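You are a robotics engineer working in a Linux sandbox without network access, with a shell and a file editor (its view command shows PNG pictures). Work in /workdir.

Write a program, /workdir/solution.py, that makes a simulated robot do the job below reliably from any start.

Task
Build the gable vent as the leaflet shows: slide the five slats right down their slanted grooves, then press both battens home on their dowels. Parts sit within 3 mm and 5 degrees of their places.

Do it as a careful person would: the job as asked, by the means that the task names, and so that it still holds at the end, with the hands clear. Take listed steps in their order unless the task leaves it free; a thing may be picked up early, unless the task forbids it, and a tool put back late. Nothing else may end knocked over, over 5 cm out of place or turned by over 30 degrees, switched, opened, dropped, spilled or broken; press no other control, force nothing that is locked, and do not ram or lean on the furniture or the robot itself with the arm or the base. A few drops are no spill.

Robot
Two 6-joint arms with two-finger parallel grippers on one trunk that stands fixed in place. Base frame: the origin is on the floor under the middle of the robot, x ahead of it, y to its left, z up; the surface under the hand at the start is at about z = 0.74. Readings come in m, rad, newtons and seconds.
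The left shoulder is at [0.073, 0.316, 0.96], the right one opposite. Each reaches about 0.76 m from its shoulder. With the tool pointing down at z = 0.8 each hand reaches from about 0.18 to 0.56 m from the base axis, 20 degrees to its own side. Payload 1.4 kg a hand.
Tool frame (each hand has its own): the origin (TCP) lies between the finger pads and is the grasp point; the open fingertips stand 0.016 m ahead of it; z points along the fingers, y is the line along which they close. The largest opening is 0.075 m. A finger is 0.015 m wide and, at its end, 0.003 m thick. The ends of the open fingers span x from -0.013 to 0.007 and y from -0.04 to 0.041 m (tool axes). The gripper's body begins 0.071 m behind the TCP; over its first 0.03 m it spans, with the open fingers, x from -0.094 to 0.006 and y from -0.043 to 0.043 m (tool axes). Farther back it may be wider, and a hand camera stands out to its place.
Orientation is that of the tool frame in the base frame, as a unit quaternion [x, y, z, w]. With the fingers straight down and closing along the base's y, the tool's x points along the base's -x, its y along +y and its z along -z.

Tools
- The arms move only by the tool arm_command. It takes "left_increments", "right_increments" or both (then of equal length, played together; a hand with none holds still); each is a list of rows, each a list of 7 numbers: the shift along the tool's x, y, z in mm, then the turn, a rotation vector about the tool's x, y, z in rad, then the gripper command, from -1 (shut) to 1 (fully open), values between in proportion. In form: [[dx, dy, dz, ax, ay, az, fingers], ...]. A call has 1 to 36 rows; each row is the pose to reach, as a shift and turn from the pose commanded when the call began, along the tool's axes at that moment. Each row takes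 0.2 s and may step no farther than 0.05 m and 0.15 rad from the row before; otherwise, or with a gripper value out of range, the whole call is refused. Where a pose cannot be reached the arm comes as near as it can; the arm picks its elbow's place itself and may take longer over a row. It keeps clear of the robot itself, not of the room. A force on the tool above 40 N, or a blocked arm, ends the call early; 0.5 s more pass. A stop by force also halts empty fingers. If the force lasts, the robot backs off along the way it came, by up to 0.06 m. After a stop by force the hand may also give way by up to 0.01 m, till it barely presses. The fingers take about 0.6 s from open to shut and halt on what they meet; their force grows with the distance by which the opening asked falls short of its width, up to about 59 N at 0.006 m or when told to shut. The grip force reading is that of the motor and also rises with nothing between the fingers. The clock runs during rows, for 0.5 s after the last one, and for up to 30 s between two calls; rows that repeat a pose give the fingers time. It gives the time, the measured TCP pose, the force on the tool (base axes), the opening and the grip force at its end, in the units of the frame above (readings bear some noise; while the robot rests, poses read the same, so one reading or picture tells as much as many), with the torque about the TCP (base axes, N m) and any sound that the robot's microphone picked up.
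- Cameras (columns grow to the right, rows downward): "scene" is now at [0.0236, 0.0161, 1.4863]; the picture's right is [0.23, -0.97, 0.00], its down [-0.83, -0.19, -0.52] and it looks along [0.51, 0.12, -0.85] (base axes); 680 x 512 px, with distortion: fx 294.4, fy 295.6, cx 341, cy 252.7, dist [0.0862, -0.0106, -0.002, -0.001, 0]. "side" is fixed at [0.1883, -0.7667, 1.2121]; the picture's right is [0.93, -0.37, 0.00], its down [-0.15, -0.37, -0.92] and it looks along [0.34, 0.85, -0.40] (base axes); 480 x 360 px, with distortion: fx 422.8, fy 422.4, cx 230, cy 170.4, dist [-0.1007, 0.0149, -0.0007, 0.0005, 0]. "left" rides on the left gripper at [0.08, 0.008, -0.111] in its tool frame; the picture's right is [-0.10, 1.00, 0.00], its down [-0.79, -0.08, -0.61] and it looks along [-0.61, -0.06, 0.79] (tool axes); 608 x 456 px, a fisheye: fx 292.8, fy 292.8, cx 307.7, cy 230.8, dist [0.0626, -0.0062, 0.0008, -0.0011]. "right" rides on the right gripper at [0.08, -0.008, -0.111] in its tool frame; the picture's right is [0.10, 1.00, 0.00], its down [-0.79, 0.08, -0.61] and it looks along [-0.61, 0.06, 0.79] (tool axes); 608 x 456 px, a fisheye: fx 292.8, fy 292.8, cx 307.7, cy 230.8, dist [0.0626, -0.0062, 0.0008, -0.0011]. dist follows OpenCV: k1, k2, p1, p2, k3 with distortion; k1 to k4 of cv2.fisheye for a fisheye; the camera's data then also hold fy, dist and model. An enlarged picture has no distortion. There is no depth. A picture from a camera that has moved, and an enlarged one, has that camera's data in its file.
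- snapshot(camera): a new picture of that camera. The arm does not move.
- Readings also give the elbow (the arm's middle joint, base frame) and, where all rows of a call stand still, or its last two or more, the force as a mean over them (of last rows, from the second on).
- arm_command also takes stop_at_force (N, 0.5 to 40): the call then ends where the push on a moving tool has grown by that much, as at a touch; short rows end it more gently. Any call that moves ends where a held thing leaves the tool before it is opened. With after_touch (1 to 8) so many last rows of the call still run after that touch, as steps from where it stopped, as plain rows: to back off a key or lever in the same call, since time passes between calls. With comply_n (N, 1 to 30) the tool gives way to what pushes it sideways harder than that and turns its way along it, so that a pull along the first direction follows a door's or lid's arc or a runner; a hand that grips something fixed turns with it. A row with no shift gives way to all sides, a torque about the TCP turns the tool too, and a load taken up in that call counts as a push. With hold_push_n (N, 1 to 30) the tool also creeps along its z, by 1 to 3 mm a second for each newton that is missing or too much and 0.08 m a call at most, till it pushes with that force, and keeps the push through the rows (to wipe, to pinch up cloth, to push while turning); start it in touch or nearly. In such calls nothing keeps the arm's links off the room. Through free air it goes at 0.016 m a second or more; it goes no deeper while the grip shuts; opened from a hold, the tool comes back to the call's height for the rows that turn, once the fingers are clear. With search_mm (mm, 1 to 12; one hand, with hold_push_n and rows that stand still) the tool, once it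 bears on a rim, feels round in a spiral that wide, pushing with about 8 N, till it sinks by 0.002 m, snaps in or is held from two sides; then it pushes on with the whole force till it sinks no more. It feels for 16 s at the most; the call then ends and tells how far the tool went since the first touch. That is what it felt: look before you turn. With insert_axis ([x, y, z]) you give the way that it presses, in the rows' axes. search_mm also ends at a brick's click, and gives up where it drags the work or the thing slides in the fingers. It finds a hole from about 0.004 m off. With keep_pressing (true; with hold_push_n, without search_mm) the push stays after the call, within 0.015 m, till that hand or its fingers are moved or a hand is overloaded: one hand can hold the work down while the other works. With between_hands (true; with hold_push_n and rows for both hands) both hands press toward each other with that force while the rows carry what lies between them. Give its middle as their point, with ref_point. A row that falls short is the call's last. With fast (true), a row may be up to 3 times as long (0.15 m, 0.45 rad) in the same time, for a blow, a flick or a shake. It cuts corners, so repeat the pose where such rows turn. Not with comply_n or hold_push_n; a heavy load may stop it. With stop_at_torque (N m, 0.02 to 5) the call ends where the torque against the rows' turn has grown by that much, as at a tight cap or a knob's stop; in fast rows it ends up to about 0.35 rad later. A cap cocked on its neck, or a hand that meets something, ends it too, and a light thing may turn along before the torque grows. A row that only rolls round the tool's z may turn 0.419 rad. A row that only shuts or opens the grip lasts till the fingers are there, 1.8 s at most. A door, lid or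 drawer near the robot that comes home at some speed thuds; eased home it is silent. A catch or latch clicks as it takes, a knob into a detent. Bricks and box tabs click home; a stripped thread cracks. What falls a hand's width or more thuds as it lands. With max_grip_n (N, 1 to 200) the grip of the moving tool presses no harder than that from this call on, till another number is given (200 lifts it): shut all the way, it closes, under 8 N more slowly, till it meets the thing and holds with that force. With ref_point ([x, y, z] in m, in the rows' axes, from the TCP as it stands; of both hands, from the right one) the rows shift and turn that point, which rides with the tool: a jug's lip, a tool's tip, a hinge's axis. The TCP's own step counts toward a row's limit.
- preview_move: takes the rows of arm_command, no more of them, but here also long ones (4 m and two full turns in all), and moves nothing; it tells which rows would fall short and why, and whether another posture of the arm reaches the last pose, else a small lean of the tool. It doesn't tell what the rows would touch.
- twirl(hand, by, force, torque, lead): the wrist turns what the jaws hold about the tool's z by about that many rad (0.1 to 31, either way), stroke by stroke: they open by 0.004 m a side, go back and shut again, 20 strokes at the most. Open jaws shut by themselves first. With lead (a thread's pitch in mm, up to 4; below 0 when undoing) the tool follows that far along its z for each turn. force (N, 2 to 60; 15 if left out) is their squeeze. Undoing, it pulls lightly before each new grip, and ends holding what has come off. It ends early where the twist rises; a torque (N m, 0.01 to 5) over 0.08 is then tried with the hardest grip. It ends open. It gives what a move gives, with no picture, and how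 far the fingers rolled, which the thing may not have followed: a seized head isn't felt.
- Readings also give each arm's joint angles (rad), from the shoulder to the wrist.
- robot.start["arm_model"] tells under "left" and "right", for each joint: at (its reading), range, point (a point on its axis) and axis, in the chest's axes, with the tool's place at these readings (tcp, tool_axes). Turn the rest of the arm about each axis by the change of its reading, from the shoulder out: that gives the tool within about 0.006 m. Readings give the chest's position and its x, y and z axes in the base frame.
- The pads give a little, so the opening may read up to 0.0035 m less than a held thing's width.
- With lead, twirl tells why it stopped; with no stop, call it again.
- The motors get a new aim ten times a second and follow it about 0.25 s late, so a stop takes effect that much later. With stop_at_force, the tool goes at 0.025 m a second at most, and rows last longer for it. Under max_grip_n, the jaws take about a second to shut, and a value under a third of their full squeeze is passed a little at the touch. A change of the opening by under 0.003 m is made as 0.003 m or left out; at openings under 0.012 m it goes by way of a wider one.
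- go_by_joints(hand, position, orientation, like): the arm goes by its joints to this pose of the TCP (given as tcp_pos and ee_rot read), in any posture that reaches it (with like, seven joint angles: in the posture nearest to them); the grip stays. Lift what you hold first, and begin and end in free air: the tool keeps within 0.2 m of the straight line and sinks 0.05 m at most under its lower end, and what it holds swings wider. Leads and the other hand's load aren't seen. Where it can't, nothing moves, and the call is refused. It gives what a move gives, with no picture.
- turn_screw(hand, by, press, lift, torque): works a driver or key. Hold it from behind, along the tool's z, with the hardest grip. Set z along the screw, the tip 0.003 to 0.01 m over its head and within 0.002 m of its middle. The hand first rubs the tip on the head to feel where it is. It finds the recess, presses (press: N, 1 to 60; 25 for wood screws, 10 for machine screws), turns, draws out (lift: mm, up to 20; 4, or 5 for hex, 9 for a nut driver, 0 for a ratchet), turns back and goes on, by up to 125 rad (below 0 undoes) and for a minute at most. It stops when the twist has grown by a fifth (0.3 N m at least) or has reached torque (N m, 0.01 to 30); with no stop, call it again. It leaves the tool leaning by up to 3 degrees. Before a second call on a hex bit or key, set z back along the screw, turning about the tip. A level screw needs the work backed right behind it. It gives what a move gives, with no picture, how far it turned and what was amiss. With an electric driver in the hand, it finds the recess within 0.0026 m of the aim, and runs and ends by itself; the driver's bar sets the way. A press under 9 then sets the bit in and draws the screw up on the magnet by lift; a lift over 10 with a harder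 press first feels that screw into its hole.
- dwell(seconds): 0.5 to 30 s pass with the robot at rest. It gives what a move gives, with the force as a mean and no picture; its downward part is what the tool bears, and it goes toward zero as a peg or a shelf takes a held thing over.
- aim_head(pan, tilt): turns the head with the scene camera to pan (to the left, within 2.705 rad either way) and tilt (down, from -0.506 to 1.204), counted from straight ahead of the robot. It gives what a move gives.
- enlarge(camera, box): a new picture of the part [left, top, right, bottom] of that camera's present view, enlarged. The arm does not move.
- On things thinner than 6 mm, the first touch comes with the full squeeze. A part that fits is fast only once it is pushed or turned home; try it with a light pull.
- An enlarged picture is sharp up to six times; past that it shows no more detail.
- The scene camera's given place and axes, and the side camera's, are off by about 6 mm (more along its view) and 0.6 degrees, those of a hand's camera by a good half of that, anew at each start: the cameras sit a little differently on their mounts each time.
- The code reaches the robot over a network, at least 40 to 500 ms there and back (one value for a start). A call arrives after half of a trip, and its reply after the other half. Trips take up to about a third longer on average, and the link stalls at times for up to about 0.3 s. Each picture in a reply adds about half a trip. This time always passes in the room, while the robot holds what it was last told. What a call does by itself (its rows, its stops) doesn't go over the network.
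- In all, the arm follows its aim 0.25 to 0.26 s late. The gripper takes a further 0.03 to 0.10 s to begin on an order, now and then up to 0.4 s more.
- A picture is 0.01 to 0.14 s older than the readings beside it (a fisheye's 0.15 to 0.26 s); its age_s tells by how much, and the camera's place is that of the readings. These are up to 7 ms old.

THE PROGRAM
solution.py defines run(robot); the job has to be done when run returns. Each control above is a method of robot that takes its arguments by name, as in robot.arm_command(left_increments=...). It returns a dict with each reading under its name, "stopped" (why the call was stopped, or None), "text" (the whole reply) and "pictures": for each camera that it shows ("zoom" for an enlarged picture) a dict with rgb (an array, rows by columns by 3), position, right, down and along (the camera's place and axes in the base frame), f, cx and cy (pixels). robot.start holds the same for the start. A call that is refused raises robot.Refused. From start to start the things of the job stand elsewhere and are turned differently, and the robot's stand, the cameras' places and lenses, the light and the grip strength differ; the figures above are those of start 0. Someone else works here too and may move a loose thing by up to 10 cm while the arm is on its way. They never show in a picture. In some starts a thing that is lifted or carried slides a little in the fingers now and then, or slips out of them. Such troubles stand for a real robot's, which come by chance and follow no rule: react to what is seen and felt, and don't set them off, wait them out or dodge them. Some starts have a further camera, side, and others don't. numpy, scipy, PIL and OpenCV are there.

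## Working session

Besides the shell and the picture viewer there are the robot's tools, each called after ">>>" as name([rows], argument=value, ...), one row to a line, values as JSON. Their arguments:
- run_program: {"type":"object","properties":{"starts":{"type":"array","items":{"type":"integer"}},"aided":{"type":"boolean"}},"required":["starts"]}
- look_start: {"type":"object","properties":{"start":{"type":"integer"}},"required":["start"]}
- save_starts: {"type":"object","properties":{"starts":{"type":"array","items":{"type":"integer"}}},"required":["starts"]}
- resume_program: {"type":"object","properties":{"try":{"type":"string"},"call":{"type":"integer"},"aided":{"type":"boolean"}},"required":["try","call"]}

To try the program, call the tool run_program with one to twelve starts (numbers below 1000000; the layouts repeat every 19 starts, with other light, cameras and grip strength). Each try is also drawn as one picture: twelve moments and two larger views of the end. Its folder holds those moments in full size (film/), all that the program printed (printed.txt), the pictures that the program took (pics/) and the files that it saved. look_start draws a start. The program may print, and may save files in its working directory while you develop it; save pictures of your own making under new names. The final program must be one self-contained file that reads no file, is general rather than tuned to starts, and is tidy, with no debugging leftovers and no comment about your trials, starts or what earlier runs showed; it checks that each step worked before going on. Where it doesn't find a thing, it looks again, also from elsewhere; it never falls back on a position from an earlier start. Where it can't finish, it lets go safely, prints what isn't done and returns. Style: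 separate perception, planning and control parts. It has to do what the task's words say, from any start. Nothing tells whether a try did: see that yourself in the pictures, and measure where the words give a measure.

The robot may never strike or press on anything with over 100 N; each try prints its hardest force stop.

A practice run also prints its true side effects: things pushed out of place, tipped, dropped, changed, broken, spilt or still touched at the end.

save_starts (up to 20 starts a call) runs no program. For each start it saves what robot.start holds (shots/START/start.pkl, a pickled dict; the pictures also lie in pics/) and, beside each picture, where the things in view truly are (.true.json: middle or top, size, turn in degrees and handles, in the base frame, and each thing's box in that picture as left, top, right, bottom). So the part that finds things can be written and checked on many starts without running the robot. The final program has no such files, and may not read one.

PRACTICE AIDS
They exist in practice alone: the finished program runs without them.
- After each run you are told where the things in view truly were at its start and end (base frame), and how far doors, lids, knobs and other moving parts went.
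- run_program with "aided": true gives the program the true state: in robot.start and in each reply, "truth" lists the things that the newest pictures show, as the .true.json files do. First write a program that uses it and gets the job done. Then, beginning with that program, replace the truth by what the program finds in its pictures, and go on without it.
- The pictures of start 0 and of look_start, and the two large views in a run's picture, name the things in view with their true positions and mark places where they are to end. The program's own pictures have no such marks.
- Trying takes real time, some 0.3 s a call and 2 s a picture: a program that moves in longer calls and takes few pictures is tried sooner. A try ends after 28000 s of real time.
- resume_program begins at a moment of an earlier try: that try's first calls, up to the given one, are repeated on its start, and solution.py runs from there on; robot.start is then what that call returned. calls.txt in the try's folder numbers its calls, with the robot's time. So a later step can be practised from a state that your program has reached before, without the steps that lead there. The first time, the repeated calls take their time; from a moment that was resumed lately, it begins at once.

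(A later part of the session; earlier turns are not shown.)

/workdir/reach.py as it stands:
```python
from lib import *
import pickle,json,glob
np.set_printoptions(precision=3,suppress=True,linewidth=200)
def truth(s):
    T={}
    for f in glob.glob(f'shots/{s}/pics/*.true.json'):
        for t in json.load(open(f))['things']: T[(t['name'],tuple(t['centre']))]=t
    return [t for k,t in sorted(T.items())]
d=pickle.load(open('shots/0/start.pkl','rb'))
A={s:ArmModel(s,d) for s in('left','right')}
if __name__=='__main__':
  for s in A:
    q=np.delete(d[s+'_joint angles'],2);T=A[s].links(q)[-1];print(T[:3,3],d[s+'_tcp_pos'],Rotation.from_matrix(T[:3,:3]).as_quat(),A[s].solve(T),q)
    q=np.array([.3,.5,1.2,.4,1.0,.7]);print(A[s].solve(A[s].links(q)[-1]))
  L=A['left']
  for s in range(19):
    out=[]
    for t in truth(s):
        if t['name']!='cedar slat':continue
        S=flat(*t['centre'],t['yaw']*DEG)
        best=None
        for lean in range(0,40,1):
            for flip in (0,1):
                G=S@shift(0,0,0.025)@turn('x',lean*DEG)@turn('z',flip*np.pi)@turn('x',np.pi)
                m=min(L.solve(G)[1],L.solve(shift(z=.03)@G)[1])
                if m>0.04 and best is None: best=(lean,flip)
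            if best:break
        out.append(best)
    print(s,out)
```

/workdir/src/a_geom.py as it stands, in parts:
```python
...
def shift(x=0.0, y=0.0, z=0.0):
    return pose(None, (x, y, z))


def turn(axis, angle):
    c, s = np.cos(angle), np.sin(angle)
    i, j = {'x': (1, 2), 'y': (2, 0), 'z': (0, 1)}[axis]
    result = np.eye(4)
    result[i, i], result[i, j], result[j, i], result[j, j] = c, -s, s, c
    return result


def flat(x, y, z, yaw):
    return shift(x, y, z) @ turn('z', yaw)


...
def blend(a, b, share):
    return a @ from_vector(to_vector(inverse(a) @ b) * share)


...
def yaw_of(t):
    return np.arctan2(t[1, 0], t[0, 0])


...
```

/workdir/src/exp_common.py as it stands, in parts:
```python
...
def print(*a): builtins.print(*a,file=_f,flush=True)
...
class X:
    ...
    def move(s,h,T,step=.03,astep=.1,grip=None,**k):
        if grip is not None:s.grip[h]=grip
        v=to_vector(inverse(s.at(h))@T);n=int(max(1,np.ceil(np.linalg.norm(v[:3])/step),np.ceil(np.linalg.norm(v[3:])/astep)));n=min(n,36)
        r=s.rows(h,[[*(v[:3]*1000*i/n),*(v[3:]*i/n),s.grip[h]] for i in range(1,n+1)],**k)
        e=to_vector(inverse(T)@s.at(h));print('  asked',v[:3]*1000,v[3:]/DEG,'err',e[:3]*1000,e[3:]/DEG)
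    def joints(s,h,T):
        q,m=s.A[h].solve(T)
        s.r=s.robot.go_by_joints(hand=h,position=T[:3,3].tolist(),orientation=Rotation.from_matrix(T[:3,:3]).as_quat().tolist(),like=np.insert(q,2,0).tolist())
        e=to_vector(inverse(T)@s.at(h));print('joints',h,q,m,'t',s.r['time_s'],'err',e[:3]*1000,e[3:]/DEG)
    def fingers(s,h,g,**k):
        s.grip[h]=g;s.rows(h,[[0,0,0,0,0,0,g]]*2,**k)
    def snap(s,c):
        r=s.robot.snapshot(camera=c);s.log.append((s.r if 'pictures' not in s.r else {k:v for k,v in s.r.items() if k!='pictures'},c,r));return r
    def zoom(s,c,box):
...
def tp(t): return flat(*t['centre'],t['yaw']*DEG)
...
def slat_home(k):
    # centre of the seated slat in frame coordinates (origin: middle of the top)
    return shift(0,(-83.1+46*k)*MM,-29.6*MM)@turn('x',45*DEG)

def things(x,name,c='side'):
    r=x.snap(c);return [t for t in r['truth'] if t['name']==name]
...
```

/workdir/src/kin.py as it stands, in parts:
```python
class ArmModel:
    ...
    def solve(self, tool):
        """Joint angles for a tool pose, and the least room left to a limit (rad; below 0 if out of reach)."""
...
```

```bash
cd /workdir; R=$(ls -d runs/*|tail -1); echo $R; cut -c1-200 $R/out.txt | sed 's/asked.*err/err/'
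```

```text
runs/007_start5
  t 54.1 F [0.8, 0.3, 2.0] M [-0.04, 0.08, 0.0] gap 0.0493 0.0 None []
    [0.471, -0.112, 0.815] -97.0 1 [0.806, 0.825]
  t 55.5 F [4.0, 1.1, -1.5] M [0.04, -0.05, 0.05] gap 0.0493 0.1 None []
  err [ 5.636 -1.015 11.109] [ 0.356  0.577 -0.197]
    [0.471, -0.112, 0.815] -97.0 1 [0.806, 0.825]
  t 56.9 F [0.2, -0.3, -0.4] M [0.05, -0.01, 0.01] gap 0.0 46.1 None []
  t 58.4 F [3.0, 2.1, -0.2] M [-0.02, -0.05, 0.0] gap 0.0 45.8 None []
  err [-1.919 -1.406 -1.84 ] [-0.001 -0.4   -0.341]
  t 59.2 F [1.7, 0.3, 1.6] M [-0.03, 0.05, 0.06] gap 0.0 45.7 None []
  err [ 0.191  0.323 -4.434] [-0.433 -0.37   0.25 ]
  t 60.4 F [-0.2, 0.0, 0.2] M [-0.03, -0.04, -0.01] gap 0.0 46.4 None []
  err [-0.503  0.064 -0.053] [ 0.243  0.214 -0.011]
    [0.471, -0.112, 0.815] -97.0 1 [0.806, 0.825]
  t 61.5 F [0.9, -1.0, 3.9] M [-0.01, 0.06, -0.05] gap 0.0 46.8 None []
  err [-1.119  0.197 -5.923] [-0.121 -0.107  0.005]
    [0.471, -0.112, 0.815] -97.0 0 [0.806, 0.825]
  t 62.7 F [0.4, -0.4, 10.1] M [-0.1, 0.12, -0.09] gap 0.0 46.1 None []
  err [-0.89  -0.925 -5.045] [0.005 0.    0.114]
    [0.471, -0.112, 0.814] -97.0 2 [0.804, 0.825]
  t 64.1 F [0.2, -0.9, 11.1] M [-0.14, 0.17, -0.03] gap 0.0 46.7 None []
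  err [-0.101  0.774 -7.618] [-0.005 -0.    -0.114]
    [0.471, -0.112, 0.814] -97.0 2 [0.804, 0.825]
  t 65.5 F [0.7, -0.4, 15.1] M [-0.19, 0.12, -0.02] gap 0.0 45.6 None []
  err [-0.478  0.118 -7.487] [0. 0. 0.]
    [0.471, -0.112, 0.814] -97.0 2 [0.804, 0.825]
  t 66.7 F [0.6, -1.2, 20.6] M [-0.21, 0.2, -0.02] gap 0.0 46.1 None []
  err [-0.721  0.352 -7.162] [0. 0. 0.]
    [0.471, -0.112, 0.814] -97.0 2 [0.804, 0.825]
  t 67.9 F [0.6, -0.2, 24.4] M [-0.24, 0.24, -0.04] gap 0.0 45.8 None []
  err [-0.348  0.203 -7.298] [-0.114  0.007  0.005]
    [0.471, -0.112, 0.814] -97.0 2 [0.804, 0.825]
  t 69.2 F [-4.8, -3.1, -1.6] M [0.03, 0.03, 0.01] gap 0.0 45.9 None []
  err [ 6.15  -0.107 42.325] [ 0.401  0.38  -0.13 ]
    [0.471, -0.112, 0.814] -97.0 2 [0.804, 0.825]
  t 71.8 F [3.6, 2.3, 0.2] M [0.02, 0.09, -0.01] gap 0.0 45.8 None []
  err [-9.997  4.914 -6.897] [-1.374 -2.435  0.721]
  t 72.8 F [-8.6, -2.4, -0.2] M [-0.03, 0.03, -0.01] gap 0.0 46.2 None []
  err [12.491 -7.79   9.075] [ 1.875  2.712 -0.489]
  t 73.8 F [-8.7, -3.1, 0.4] M [-0.02, 0.02, 0.03] gap 0.0 46.6 None []
  err [ 2.926 -0.84   2.682] [ 0.349  0.782 -0.305]
    [0.471, -0.112, 0.814] -97.0 1 [0.804, 0.825]
  t 75.2 F [4.4, 2.3, 0.2] M [0.0, 0.02, 0.01] gap 0.0 45.3 None []
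  err [-2.76  -0.994 -5.09 ] [-0.023 -0.469  0.02 ]
    [0.471, -0.112, 0.814] -97.0 1 [0.804, 0.824]
  t 76.6 F [4.5, 0.7, 1.7] M [0.04, 0.13, 0.02] gap 0.0 45.7 None []
  err [-1.264 -1.812 -3.095] [0.25  0.103 0.076]
    [0.471, -0.112, 0.814] -97.0 1 [0.804, 0.824]
  t 77.9 F [7.9, 1.6, 3.0] M [0.1, 0.05, 0.03] gap 0.0 46.4 None []
  err [-1.711 -1.166 -5.598] [-0.013 -0.226  0.007]
    [0.471, -0.112, 0.814] -97.0 1 [0.804, 0.824]
  t 79.3 F [-1.7, -2.0, 2.8] M [0.1, 0.06, 0.0] gap 0.0 45.7 None []
  err [-1.65  -1.924 -3.593] [ 0.316 -0.137 -0.16 ]
    [0.471, -0.112, 0.814] -97.0 1 [0.804, 0.824]
  t 80.7 F [1.1, -1.6, 5.2] M [0.18, 0.1, 0.06] gap 0.0 46.0 None []
  err [-2.12  -1.634 -2.821] [ 0.241 -0.139  0.09 ]
    [0.471, -0.112, 0.813] -97.0 1 [0.804, 0.823]
  t 82.1 F [-0.3, -1.1, 6.0] M [0.2, 0.05, 0.05] gap 0.0 45.9 None ['heard: snap']
  err [-2.01  -1.621 -2.428] [ 0.106 -0.12  -0.013]
    [0.471, -0.112, 0.812] -97.0 2 [0.804, 0.821]
  t 84.0 F [-29.4, -11.0, -6.8] M [0.0, -0.06, 0.02] gap 0.0 46.2 None []
  err [25.953  0.217 37.591] [ 0.444  3.385 -0.244]
    [0.472, -0.111, 0.812] -96.0 1 [0.804, 0.82]
joints right [-0.775  0.054  1.692  1.396  1.571 -0.775] 0.13989049137235265 t 85.0 err [-334.4  364.8  186. ] [  4.363 -11.597   6.545]
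```

```bash
cd /workdir
cat > src/exp4.py <<'EOF'
def run(robot):
    x=X(robot);T=robot.start['truth']
    x.joints('right',shift(.22,-.5,1.0)@turn('y',np.pi))
    def fr():
        t=things(x,'vent frame','scene')[0];print('   ',t['centre'],t['yaw'],t['tilt'],t['foot_top_z']);return tp(t)@shift(z=.8035-.779)
    for step in range(2):
        F=fr()
        goal=flat(.45,-.03 if step==0 else 0.,.8035,yaw_of(F)+np.pi/2)
        best=None
        for w,(px,py,a) in enumerate(((.1175,0,np.pi/2),(-.1175,0,np.pi/2),(0,.143,0),(0,-.143,0))):
            for flip in (0,1):
                G=shift(px,py,-.02)@turn('z',a+flip*np.pi)@turn('x',np.pi)
                m=min(x.A['left'].solve(shift(z=h)@blend(F,goal,s)@G)[1] for s in (0,.5,1) for h in (0,.06))
                if best is None or m>best[0]:best=(m,w,flip,G)
        print(best[:3]);G=best[3]
        x.joints('left',shift(z=.08)@F@G)
        x.move('left',shift(z=.045)@F@G,grip=.4);x.snap('left')
        x.move('left',F@G,step=.015)
        x.fingers('left',-1);fr()
        for h in (.02,.04,.05):
            x.move('left',shift(z=h)@F@G,step=.005);fr()
        for s in (.25,.5,.75,1):
            x.move('left',shift(z=.05)@blend(F,goal,s)@G,step=.015,astep=.06)
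        fr();x.snap('left')
        x.move('left',shift(z=.015)@goal@G,step=.005);fr()
        x.move('left',goal@G,step=.005);fr()
        x.fingers('left',.4);fr()
        x.move('left',shift(z=.08)@goal@G)
        x.joints('left',shift(.22,.5,1.0)@turn('y',np.pi))
    fr()
EOF
cat src/a_geom.py src/kin.py src/exp_common.py src/exp4.py > solution.py
```

```text
(no output)
```

>>> run_program(starts=[6], aided=true)

```text
start 6: the program ran to its end; ended at 64 s after 56 calls; force stops 0; side effects: none; picture: runs/008_start6/film.png
truly, at the start (base frame, m): vent frame middle [0.425, 0.009, 0.779], turned 80.0 degrees; cedar slat middle [0.432, 0.323, 0.787], turned -85.0 degrees; cedar slat middle [0.486, 0.327, 0.787], turned -85.0 degrees; cedar slat middle [0.541, 0.332, 0.787], turned -85.0 degrees; cedar slat middle [0.596, 0.336, 0.787], turned -85.0 degrees; cedar slat middle [0.651, 0.341, 0.787], turned -85.0 degrees; cedar batten middle [0.471, -0.215, 0.748], turned -93.0 degrees; cedar batten middle [0.509, -0.283, 0.748], turned 94.0 degrees; slat rack middle [0.541, 0.332, 0.757], turned -85.0 degrees
truly, at the end (base frame, m): vent frame middle [0.454, -0.006, 0.779], turned -101.0 degrees; cedar slat middle [0.432, 0.323, 0.787], turned -85.0 degrees; cedar slat middle [0.486, 0.327, 0.787], turned -85.0 degrees; cedar slat middle [0.541, 0.332, 0.787], turned -85.0 degrees; cedar slat middle [0.596, 0.336, 0.787], turned -85.0 degrees; cedar slat middle [0.651, 0.341, 0.787], turned -85.0 degrees; cedar batten middle [0.471, -0.211, 0.748], turned -93.0 degrees; cedar batten middle [0.509, -0.283, 0.748], turned 94.0 degrees; slat rack middle [0.541, 0.332, 0.757], turned -85.0 degrees
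```

```bash
cd /workdir; R=$(ls -d runs/*|tail -1); echo $R; cut -c1-200 $R/out.txt | sed 's/asked.*err/err/' | head -48
```

```text
runs/008_start6
joints right [-0.775  0.053  1.691  1.398  1.571 -0.775] 0.1383108068459753 t 1.9 err [-1.2 -3.1  0.4] [0.802 0.229 0.344]
    [0.425, 0.009, 0.779] 80.0 0 [0.74, 0.818]
(np.float64(-0.09343410803923691), 0, 0)
joints left [0.403 0.837 1.104 1.2   1.571 0.229] 0.33541118728710173 t 4.1 err [ 0.204 -2.894 -2.6  ] [ 0.302 -0.486  0.555]
  t 5.2 F [-1.3, -0.6, 1.1] M [0.01, 0.07, -0.01] gap 0.053 0.0 None []
  err [0.325 1.248 0.7  ] [ 0.134  0.218 -0.244]
  t 6.9 F [2.1, -0.1, 0.6] M [0.01, 0.08, -0.02] gap 0.053 0.1 None []
  err [-0.514 -0.635 -0.5  ] [ 0.01   0.114 -0.244]
  t 8.2 F [1.7, -0.8, 1.6] M [0.32, -0.03, -0.13] gap 0.019 55.5 None []
    [0.427, 0.01, 0.779] 81.0 0 [0.74, 0.818]
  t 10.1 F [2.6, -1.7, -4.8] M [0.34, -0.2, -0.12] gap 0.0187 55.1 None []
  err [ 1.055  5.384 17.7  ] [-1.444  0.587 -0.13 ]
    [0.427, 0.013, 0.78] 81.0 0 [0.74, 0.82]
  t 12.8 F [0.2, -0.3, -6.9] M [0.63, -0.09, -0.05] gap 0.0187 54.4 None []
  err [4.675 7.487 5.4  ] [-2.05   1.56  -0.244]
    [0.425, 0.016, 0.81] 82.0 1 [0.766, 0.854]
  t 14.6 F [-2.0, 1.2, -5.5] M [0.65, -0.16, 0.03] gap 0.0187 54.9 None []
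  err [-0.486  4.132 -0.7  ] [-0.343  0.03  -0.244]
    [0.429, 0.011, 0.83] 82.0 1 [0.789, 0.871]
  t 17.0 F [3.8, -1.6, -5.5] M [0.64, 0.14, -0.05] gap 0.0187 54.7 None []
  err [ 6.347  3.799 -2.2  ] [-1.048  1.153 -0.244]
  t 19.1 F [2.4, -2.3, -6.1] M [0.57, 0.41, -0.03] gap 0.0187 55.0 None []
  err [ 3.866  4.599 -2.2  ] [-0.851  1.174 -0.166]
  t 21.4 F [6.3, -3.6, -5.4] M [0.37, 0.63, -0.05] gap 0.0187 55.0 None []
  err [0.499 4.723 0.7  ] [-0.963  1.04   0.114]
  t 23.5 F [-1.4, 0.7, -4.5] M [0.21, 0.67, 0.01] gap 0.0187 55.2 None []
  err [-10.119   2.48   -5.5  ] [-0.252  0.836  4.22 ]
    [0.447, -0.025, 0.833] 167.0 3 [0.784, 0.883]
  t 25.2 F [-1.7, 1.5, -5.5] M [0.23, 0.62, -0.02] gap 0.0187 55.0 None []
  err [ -9.679   2.098 -37.   ] [-0.502  0.776  4.22 ]
    [0.447, -0.026, 0.83] 167.0 3 [0.78, 0.879]
  t 26.9 F [-1.1, 0.8, -4.1] M [0.15, 0.61, -0.01] gap 0.0187 54.9 None []
  err [ -9.094  -0.341 -42.8  ] [-0.252  0.836  3.808]
    [0.449, -0.027, 0.821] 168.0 3 [0.771, 0.87]
  t 28.6 F [0.1, -0.2, -0.7] M [0.03, 0.05, 0.0] gap 0.0527 0.0 None []
    [0.445, -0.027, 0.787] 168.0 3 [0.74, 0.834]
  t 29.9 F [0.6, -0.2, -0.8] M [-0.03, -0.01, -0.01] gap 0.0527 0.1 None []
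  err [  4.053 -21.952  18.9  ] [4.978 3.878 3.823]
joints left [-0.775  0.053  1.691  1.398  1.571 -0.775] 0.1383108068459753 t 31.9 err [-0.3  0.7  2.7] [-0.     0.229 -0.344]
    [0.445, -0.027, 0.787] 168.0 3 [0.74, 0.834]
(np.float64(-0.021305180586236094), 3, 0)
joints left [0.405 1.031 0.715 1.395 1.571 0.196] 0.140616646153928 t 33.8 err [-2.693 -5.127 -5.6  ] [ 0.36  -0.96   0.516]
  t 35.0 F [1.4, -1.8, 1.1] M [0.03, 0.03, 0.0] gap 0.0527 0.1 None []
  err [3.654 4.054 2.8  ] [-0.132  0.936 -0.408]
  t 36.6 F [0.6, -1.3, 1.7] M [-0.03, 0.07, -0.01] gap 0.0527 0.1 None []
  err [-0.791  1.42  -0.8  ] [ 0.09 -0.24 -0.18]
  t 38.1 F [1.0, -0.3, 0.3] M [-0.13, 0.03, -0.21] gap 0.019 54.9 None []
    [0.445, -0.027, 0.787] 168.0 3 [0.74, 0.834]
```

>>> save_starts(starts=[19,20,21,22,23,24,25,26,27,28,29,30,31,32,33,34,35,36,37,38])

```text
shots/19: start.pkl, pics/000_scene.true.json, pics/000_right.true.json, pics/000_left.true.json, pics/000_side.true.json
shots/20: start.pkl, pics/000_scene.true.json, pics/000_right.true.json, pics/000_left.true.json, pics/000_side.true.json
shots/21: start.pkl, pics/000_scene.true.json, pics/000_right.true.json, pics/000_left.true.json, pics/000_side.true.json
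shots/22: start.pkl, pics/000_scene.true.json, pics/000_right.true.json, pics/000_left.true.json, pics/000_side.true.json
shots/23: start.pkl, pics/000_scene.true.json, pics/000_right.true.json, pics/000_left.true.json, pics/000_side.true.json
shots/24: start.pkl, pics/000_scene.true.json, pics/000_right.true.json, pics/000_left.true.json, pics/000_side.true.json
shots/25: start.pkl, pics/000_scene.true.json, pics/000_right.true.json, pics/000_left.true.json, pics/000_side.true.json
shots/26: start.pkl, pics/000_scene.true.json, pics/000_right.true.json, pics/000_left.true.json, pics/000_side.true.json
shots/27: start.pkl, pics/000_scene.true.json, pics/000_right.true.json, pics/000_left.true.json, pics/000_side.true.json
shots/28: start.pkl, pics/000_scene.true.json, pics/000_right.true.json, pics/000_left.true.json, pics/000_side.true.json
shots/29: start.pkl, pics/000_scene.true.json, pics/000_right.true.json, pics/000_left.true.json, pics/000_side.true.json
shots/30: start.pkl, pics/000_scene.true.json, pics/000_right.true.json, pics/000_left.true.json, pics/000_side.true.json
shots/31: start.pkl, pics/000_scene.true.json, pics/000_right.true.json, pics/000_left.true.json, pics/000_side.true.json
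shots/32: start.pkl, pics/000_scene.true.json, pics/000_right.true.json, pics/000_left.true.json, pics/000_side.true.json
shots/33: start.pkl, pics/000_scene.true.json, pics/000_right.true.json, pics/000_left.true.json, pics/000_side.true.json
shots/34: start.pkl, pics/000_scene.true.json, pics/000_right.true.json, pics/000_left.true.json, pics/000_side.true.json
shots/35: start.pkl, pics/000_scene.true.json, pics/000_right.true.json, pics/000_left.true.json, pics/000_side.true.json
shots/36: start.pkl, pics/000_scene.true.json, pics/000_right.true.json, pics/000_left.true.json, pics/000_side.true.json
shots/37: start.pkl, pics/000_scene.true.json, pics/000_right.true.json, pics/000_left.true.json, pics/000_side.true.json
shots/38: start.pkl, pics/000_scene.true.json, pics/000_right.true.json, pics/000_left.true.json, pics/000_side.true.json
```

>>> save_starts(starts=[39,40,41,42,43,44,45,46,47,48,49,50,51,52,53,54,55,56,57,58])

```text
shots/39: start.pkl, pics/000_scene.true.json, pics/000_right.true.json, pics/000_left.true.json, pics/000_side.true.json
shots/40: start.pkl, pics/000_scene.true.json, pics/000_right.true.json, pics/000_left.true.json, pics/000_side.true.json
shots/41: start.pkl, pics/000_scene.true.json, pics/000_right.true.json, pics/000_left.true.json, pics/000_side.true.json
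shots/42: start.pkl, pics/000_scene.true.json, pics/000_right.true.json, pics/000_left.true.json, pics/000_side.true.json
shots/43: start.pkl, pics/000_scene.true.json, pics/000_right.true.json, pics/000_left.true.json, pics/000_side.true.json
shots/44: start.pkl, pics/000_scene.true.json, pics/000_right.true.json, pics/000_left.true.json, pics/000_side.true.json
shots/45: start.pkl, pics/000_scene.true.json, pics/000_right.true.json, pics/000_left.true.json, pics/000_side.true.json
shots/46: start.pkl, pics/000_scene.true.json, pics/000_right.true.json, pics/000_left.true.json, pics/000_side.true.json
shots/47: start.pkl, pics/000_scene.true.json, pics/000_right.true.json, pics/000_left.true.json, pics/000_side.true.json
shots/48: start.pkl, pics/000_scene.true.json, pics/000_right.true.json, pics/000_left.true.json, pics/000_side.true.json
shots/49: start.pkl, pics/000_scene.true.json, pics/000_right.true.json, pics/000_left.true.json, pics/000_side.true.json
shots/50: start.pkl, pics/000_scene.true.json, pics/000_right.true.json, pics/000_left.true.json, pics/000_side.true.json
shots/51: start.pkl, pics/000_scene.true.json, pics/000_right.true.json, pics/000_left.true.json, pics/000_side.true.json
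shots/52: start.pkl, pics/000_scene.true.json, pics/000_right.true.json, pics/000_left.true.json, pics/000_side.true.json
shots/53: start.pkl, pics/000_scene.true.json, pics/000_right.true.json, pics/000_left.true.json, pics/000_side.true.json
shots/54: start.pkl, pics/000_scene.true.json, pics/000_right.true.json, pics/000_left.true.json, pics/000_side.true.json
shots/55: start.pkl, pics/000_scene.true.json, pics/000_right.true.json, pics/000_left.true.json, pics/000_side.true.json
shots/56: start.pkl, pics/000_scene.true.json, pics/000_right.true.json, pics/000_left.true.json, pics/000_side.true.json
shots/57: start.pkl, pics/000_scene.true.json, pics/000_right.true.json, pics/000_left.true.json, pics/000_side.true.json
shots/58: start.pkl, pics/000_scene.true.json, pics/000_right.true.json, pics/000_left.true.json, pics/000_side.true.json
```

```bash
cd /workdir
python3 - <<'EOF'
import pickle,numpy as np,cv2
from reach import truth
rows=[]
for s in range(59):
    d=pickle.load(open(f'shots/{s}/start.pkl','rb'));P=d['pictures']
    t=truth(s);f=[a for a in t if a['name']=='vent frame'][0]
    print(s,f['centre'][:2],f['yaw'],'side' in P,*[(c[0],int(P[c]['f']),P[c]['rgb'].shape[1],round(float((P[c]['rgb'].min(2)>245).mean()),2)) for c in('scene','right')]) if s>18 and s%3==0 else 0
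    im=np.hstack([cv2.resize(P[c]['rgb'][...,::-1],(168,126),interpolation=cv2.INTER_AREA) for c in('scene','right')]).copy();cv2.putText(im,str(s),(2,14),0,.5,(0,255,255));rows.append(im)
rows.append(rows[0]*0)
cv2.imwrite('v/a.png',np.vstack([np.hstack(rows[i:i+6]) for i in range(0,60,6)]))
EOF
```

```text
21 [0.506, -0.095] -89.0 True ('s', 279, 680, 0.0) ('r', 292, 608, 0.0)
24 [0.485, 0.008] -97.0 True ('s', 259, 680, 0.02) ('r', 292, 608, 0.0)
27 [0.576, -0.021] 6.0 True ('s', 274, 680, 0.03) ('r', 292, 608, 0.0)
30 [0.504, -0.128] -81.0 True ('s', 333, 680, 0.0) ('r', 292, 608, 0.0)
33 [0.512, 0.085] -88.0 True ('s', 333, 680, 0.03) ('r', 292, 608, 0.0)
36 [0.472, 0.026] -175.0 True ('s', 275, 680, 0.03) ('r', 292, 608, 0.0)
39 [0.495, -0.067] -82.0 True ('s', 316, 680, 0.04) ('r', 292, 608, 0.0)
42 [0.538, -0.012] -88.0 True ('s', 256, 680, 0.02) ('r', 292, 608, 0.0)
45 [0.522, 0.113] -96.0 True ('s', 282, 680, 0.01) ('r', 292, 608, 0.0)
48 [0.514, 0.029] 78.0 True ('s', 277, 680, 0.04) ('r', 292, 608, 0.0)
51 [0.463, 0.014] -84.0 True ('s', 274, 680, 0.0) ('r', 292, 608, 0.0)
54 [0.497, 0.042] 14.0 True ('s', 333, 680, 0.02) ('r', 292, 608, 0.0)
57 [0.522, 0.093] -77.0 True ('s', 268, 680, 0.0) ('r', 292, 608, 0.0)
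```

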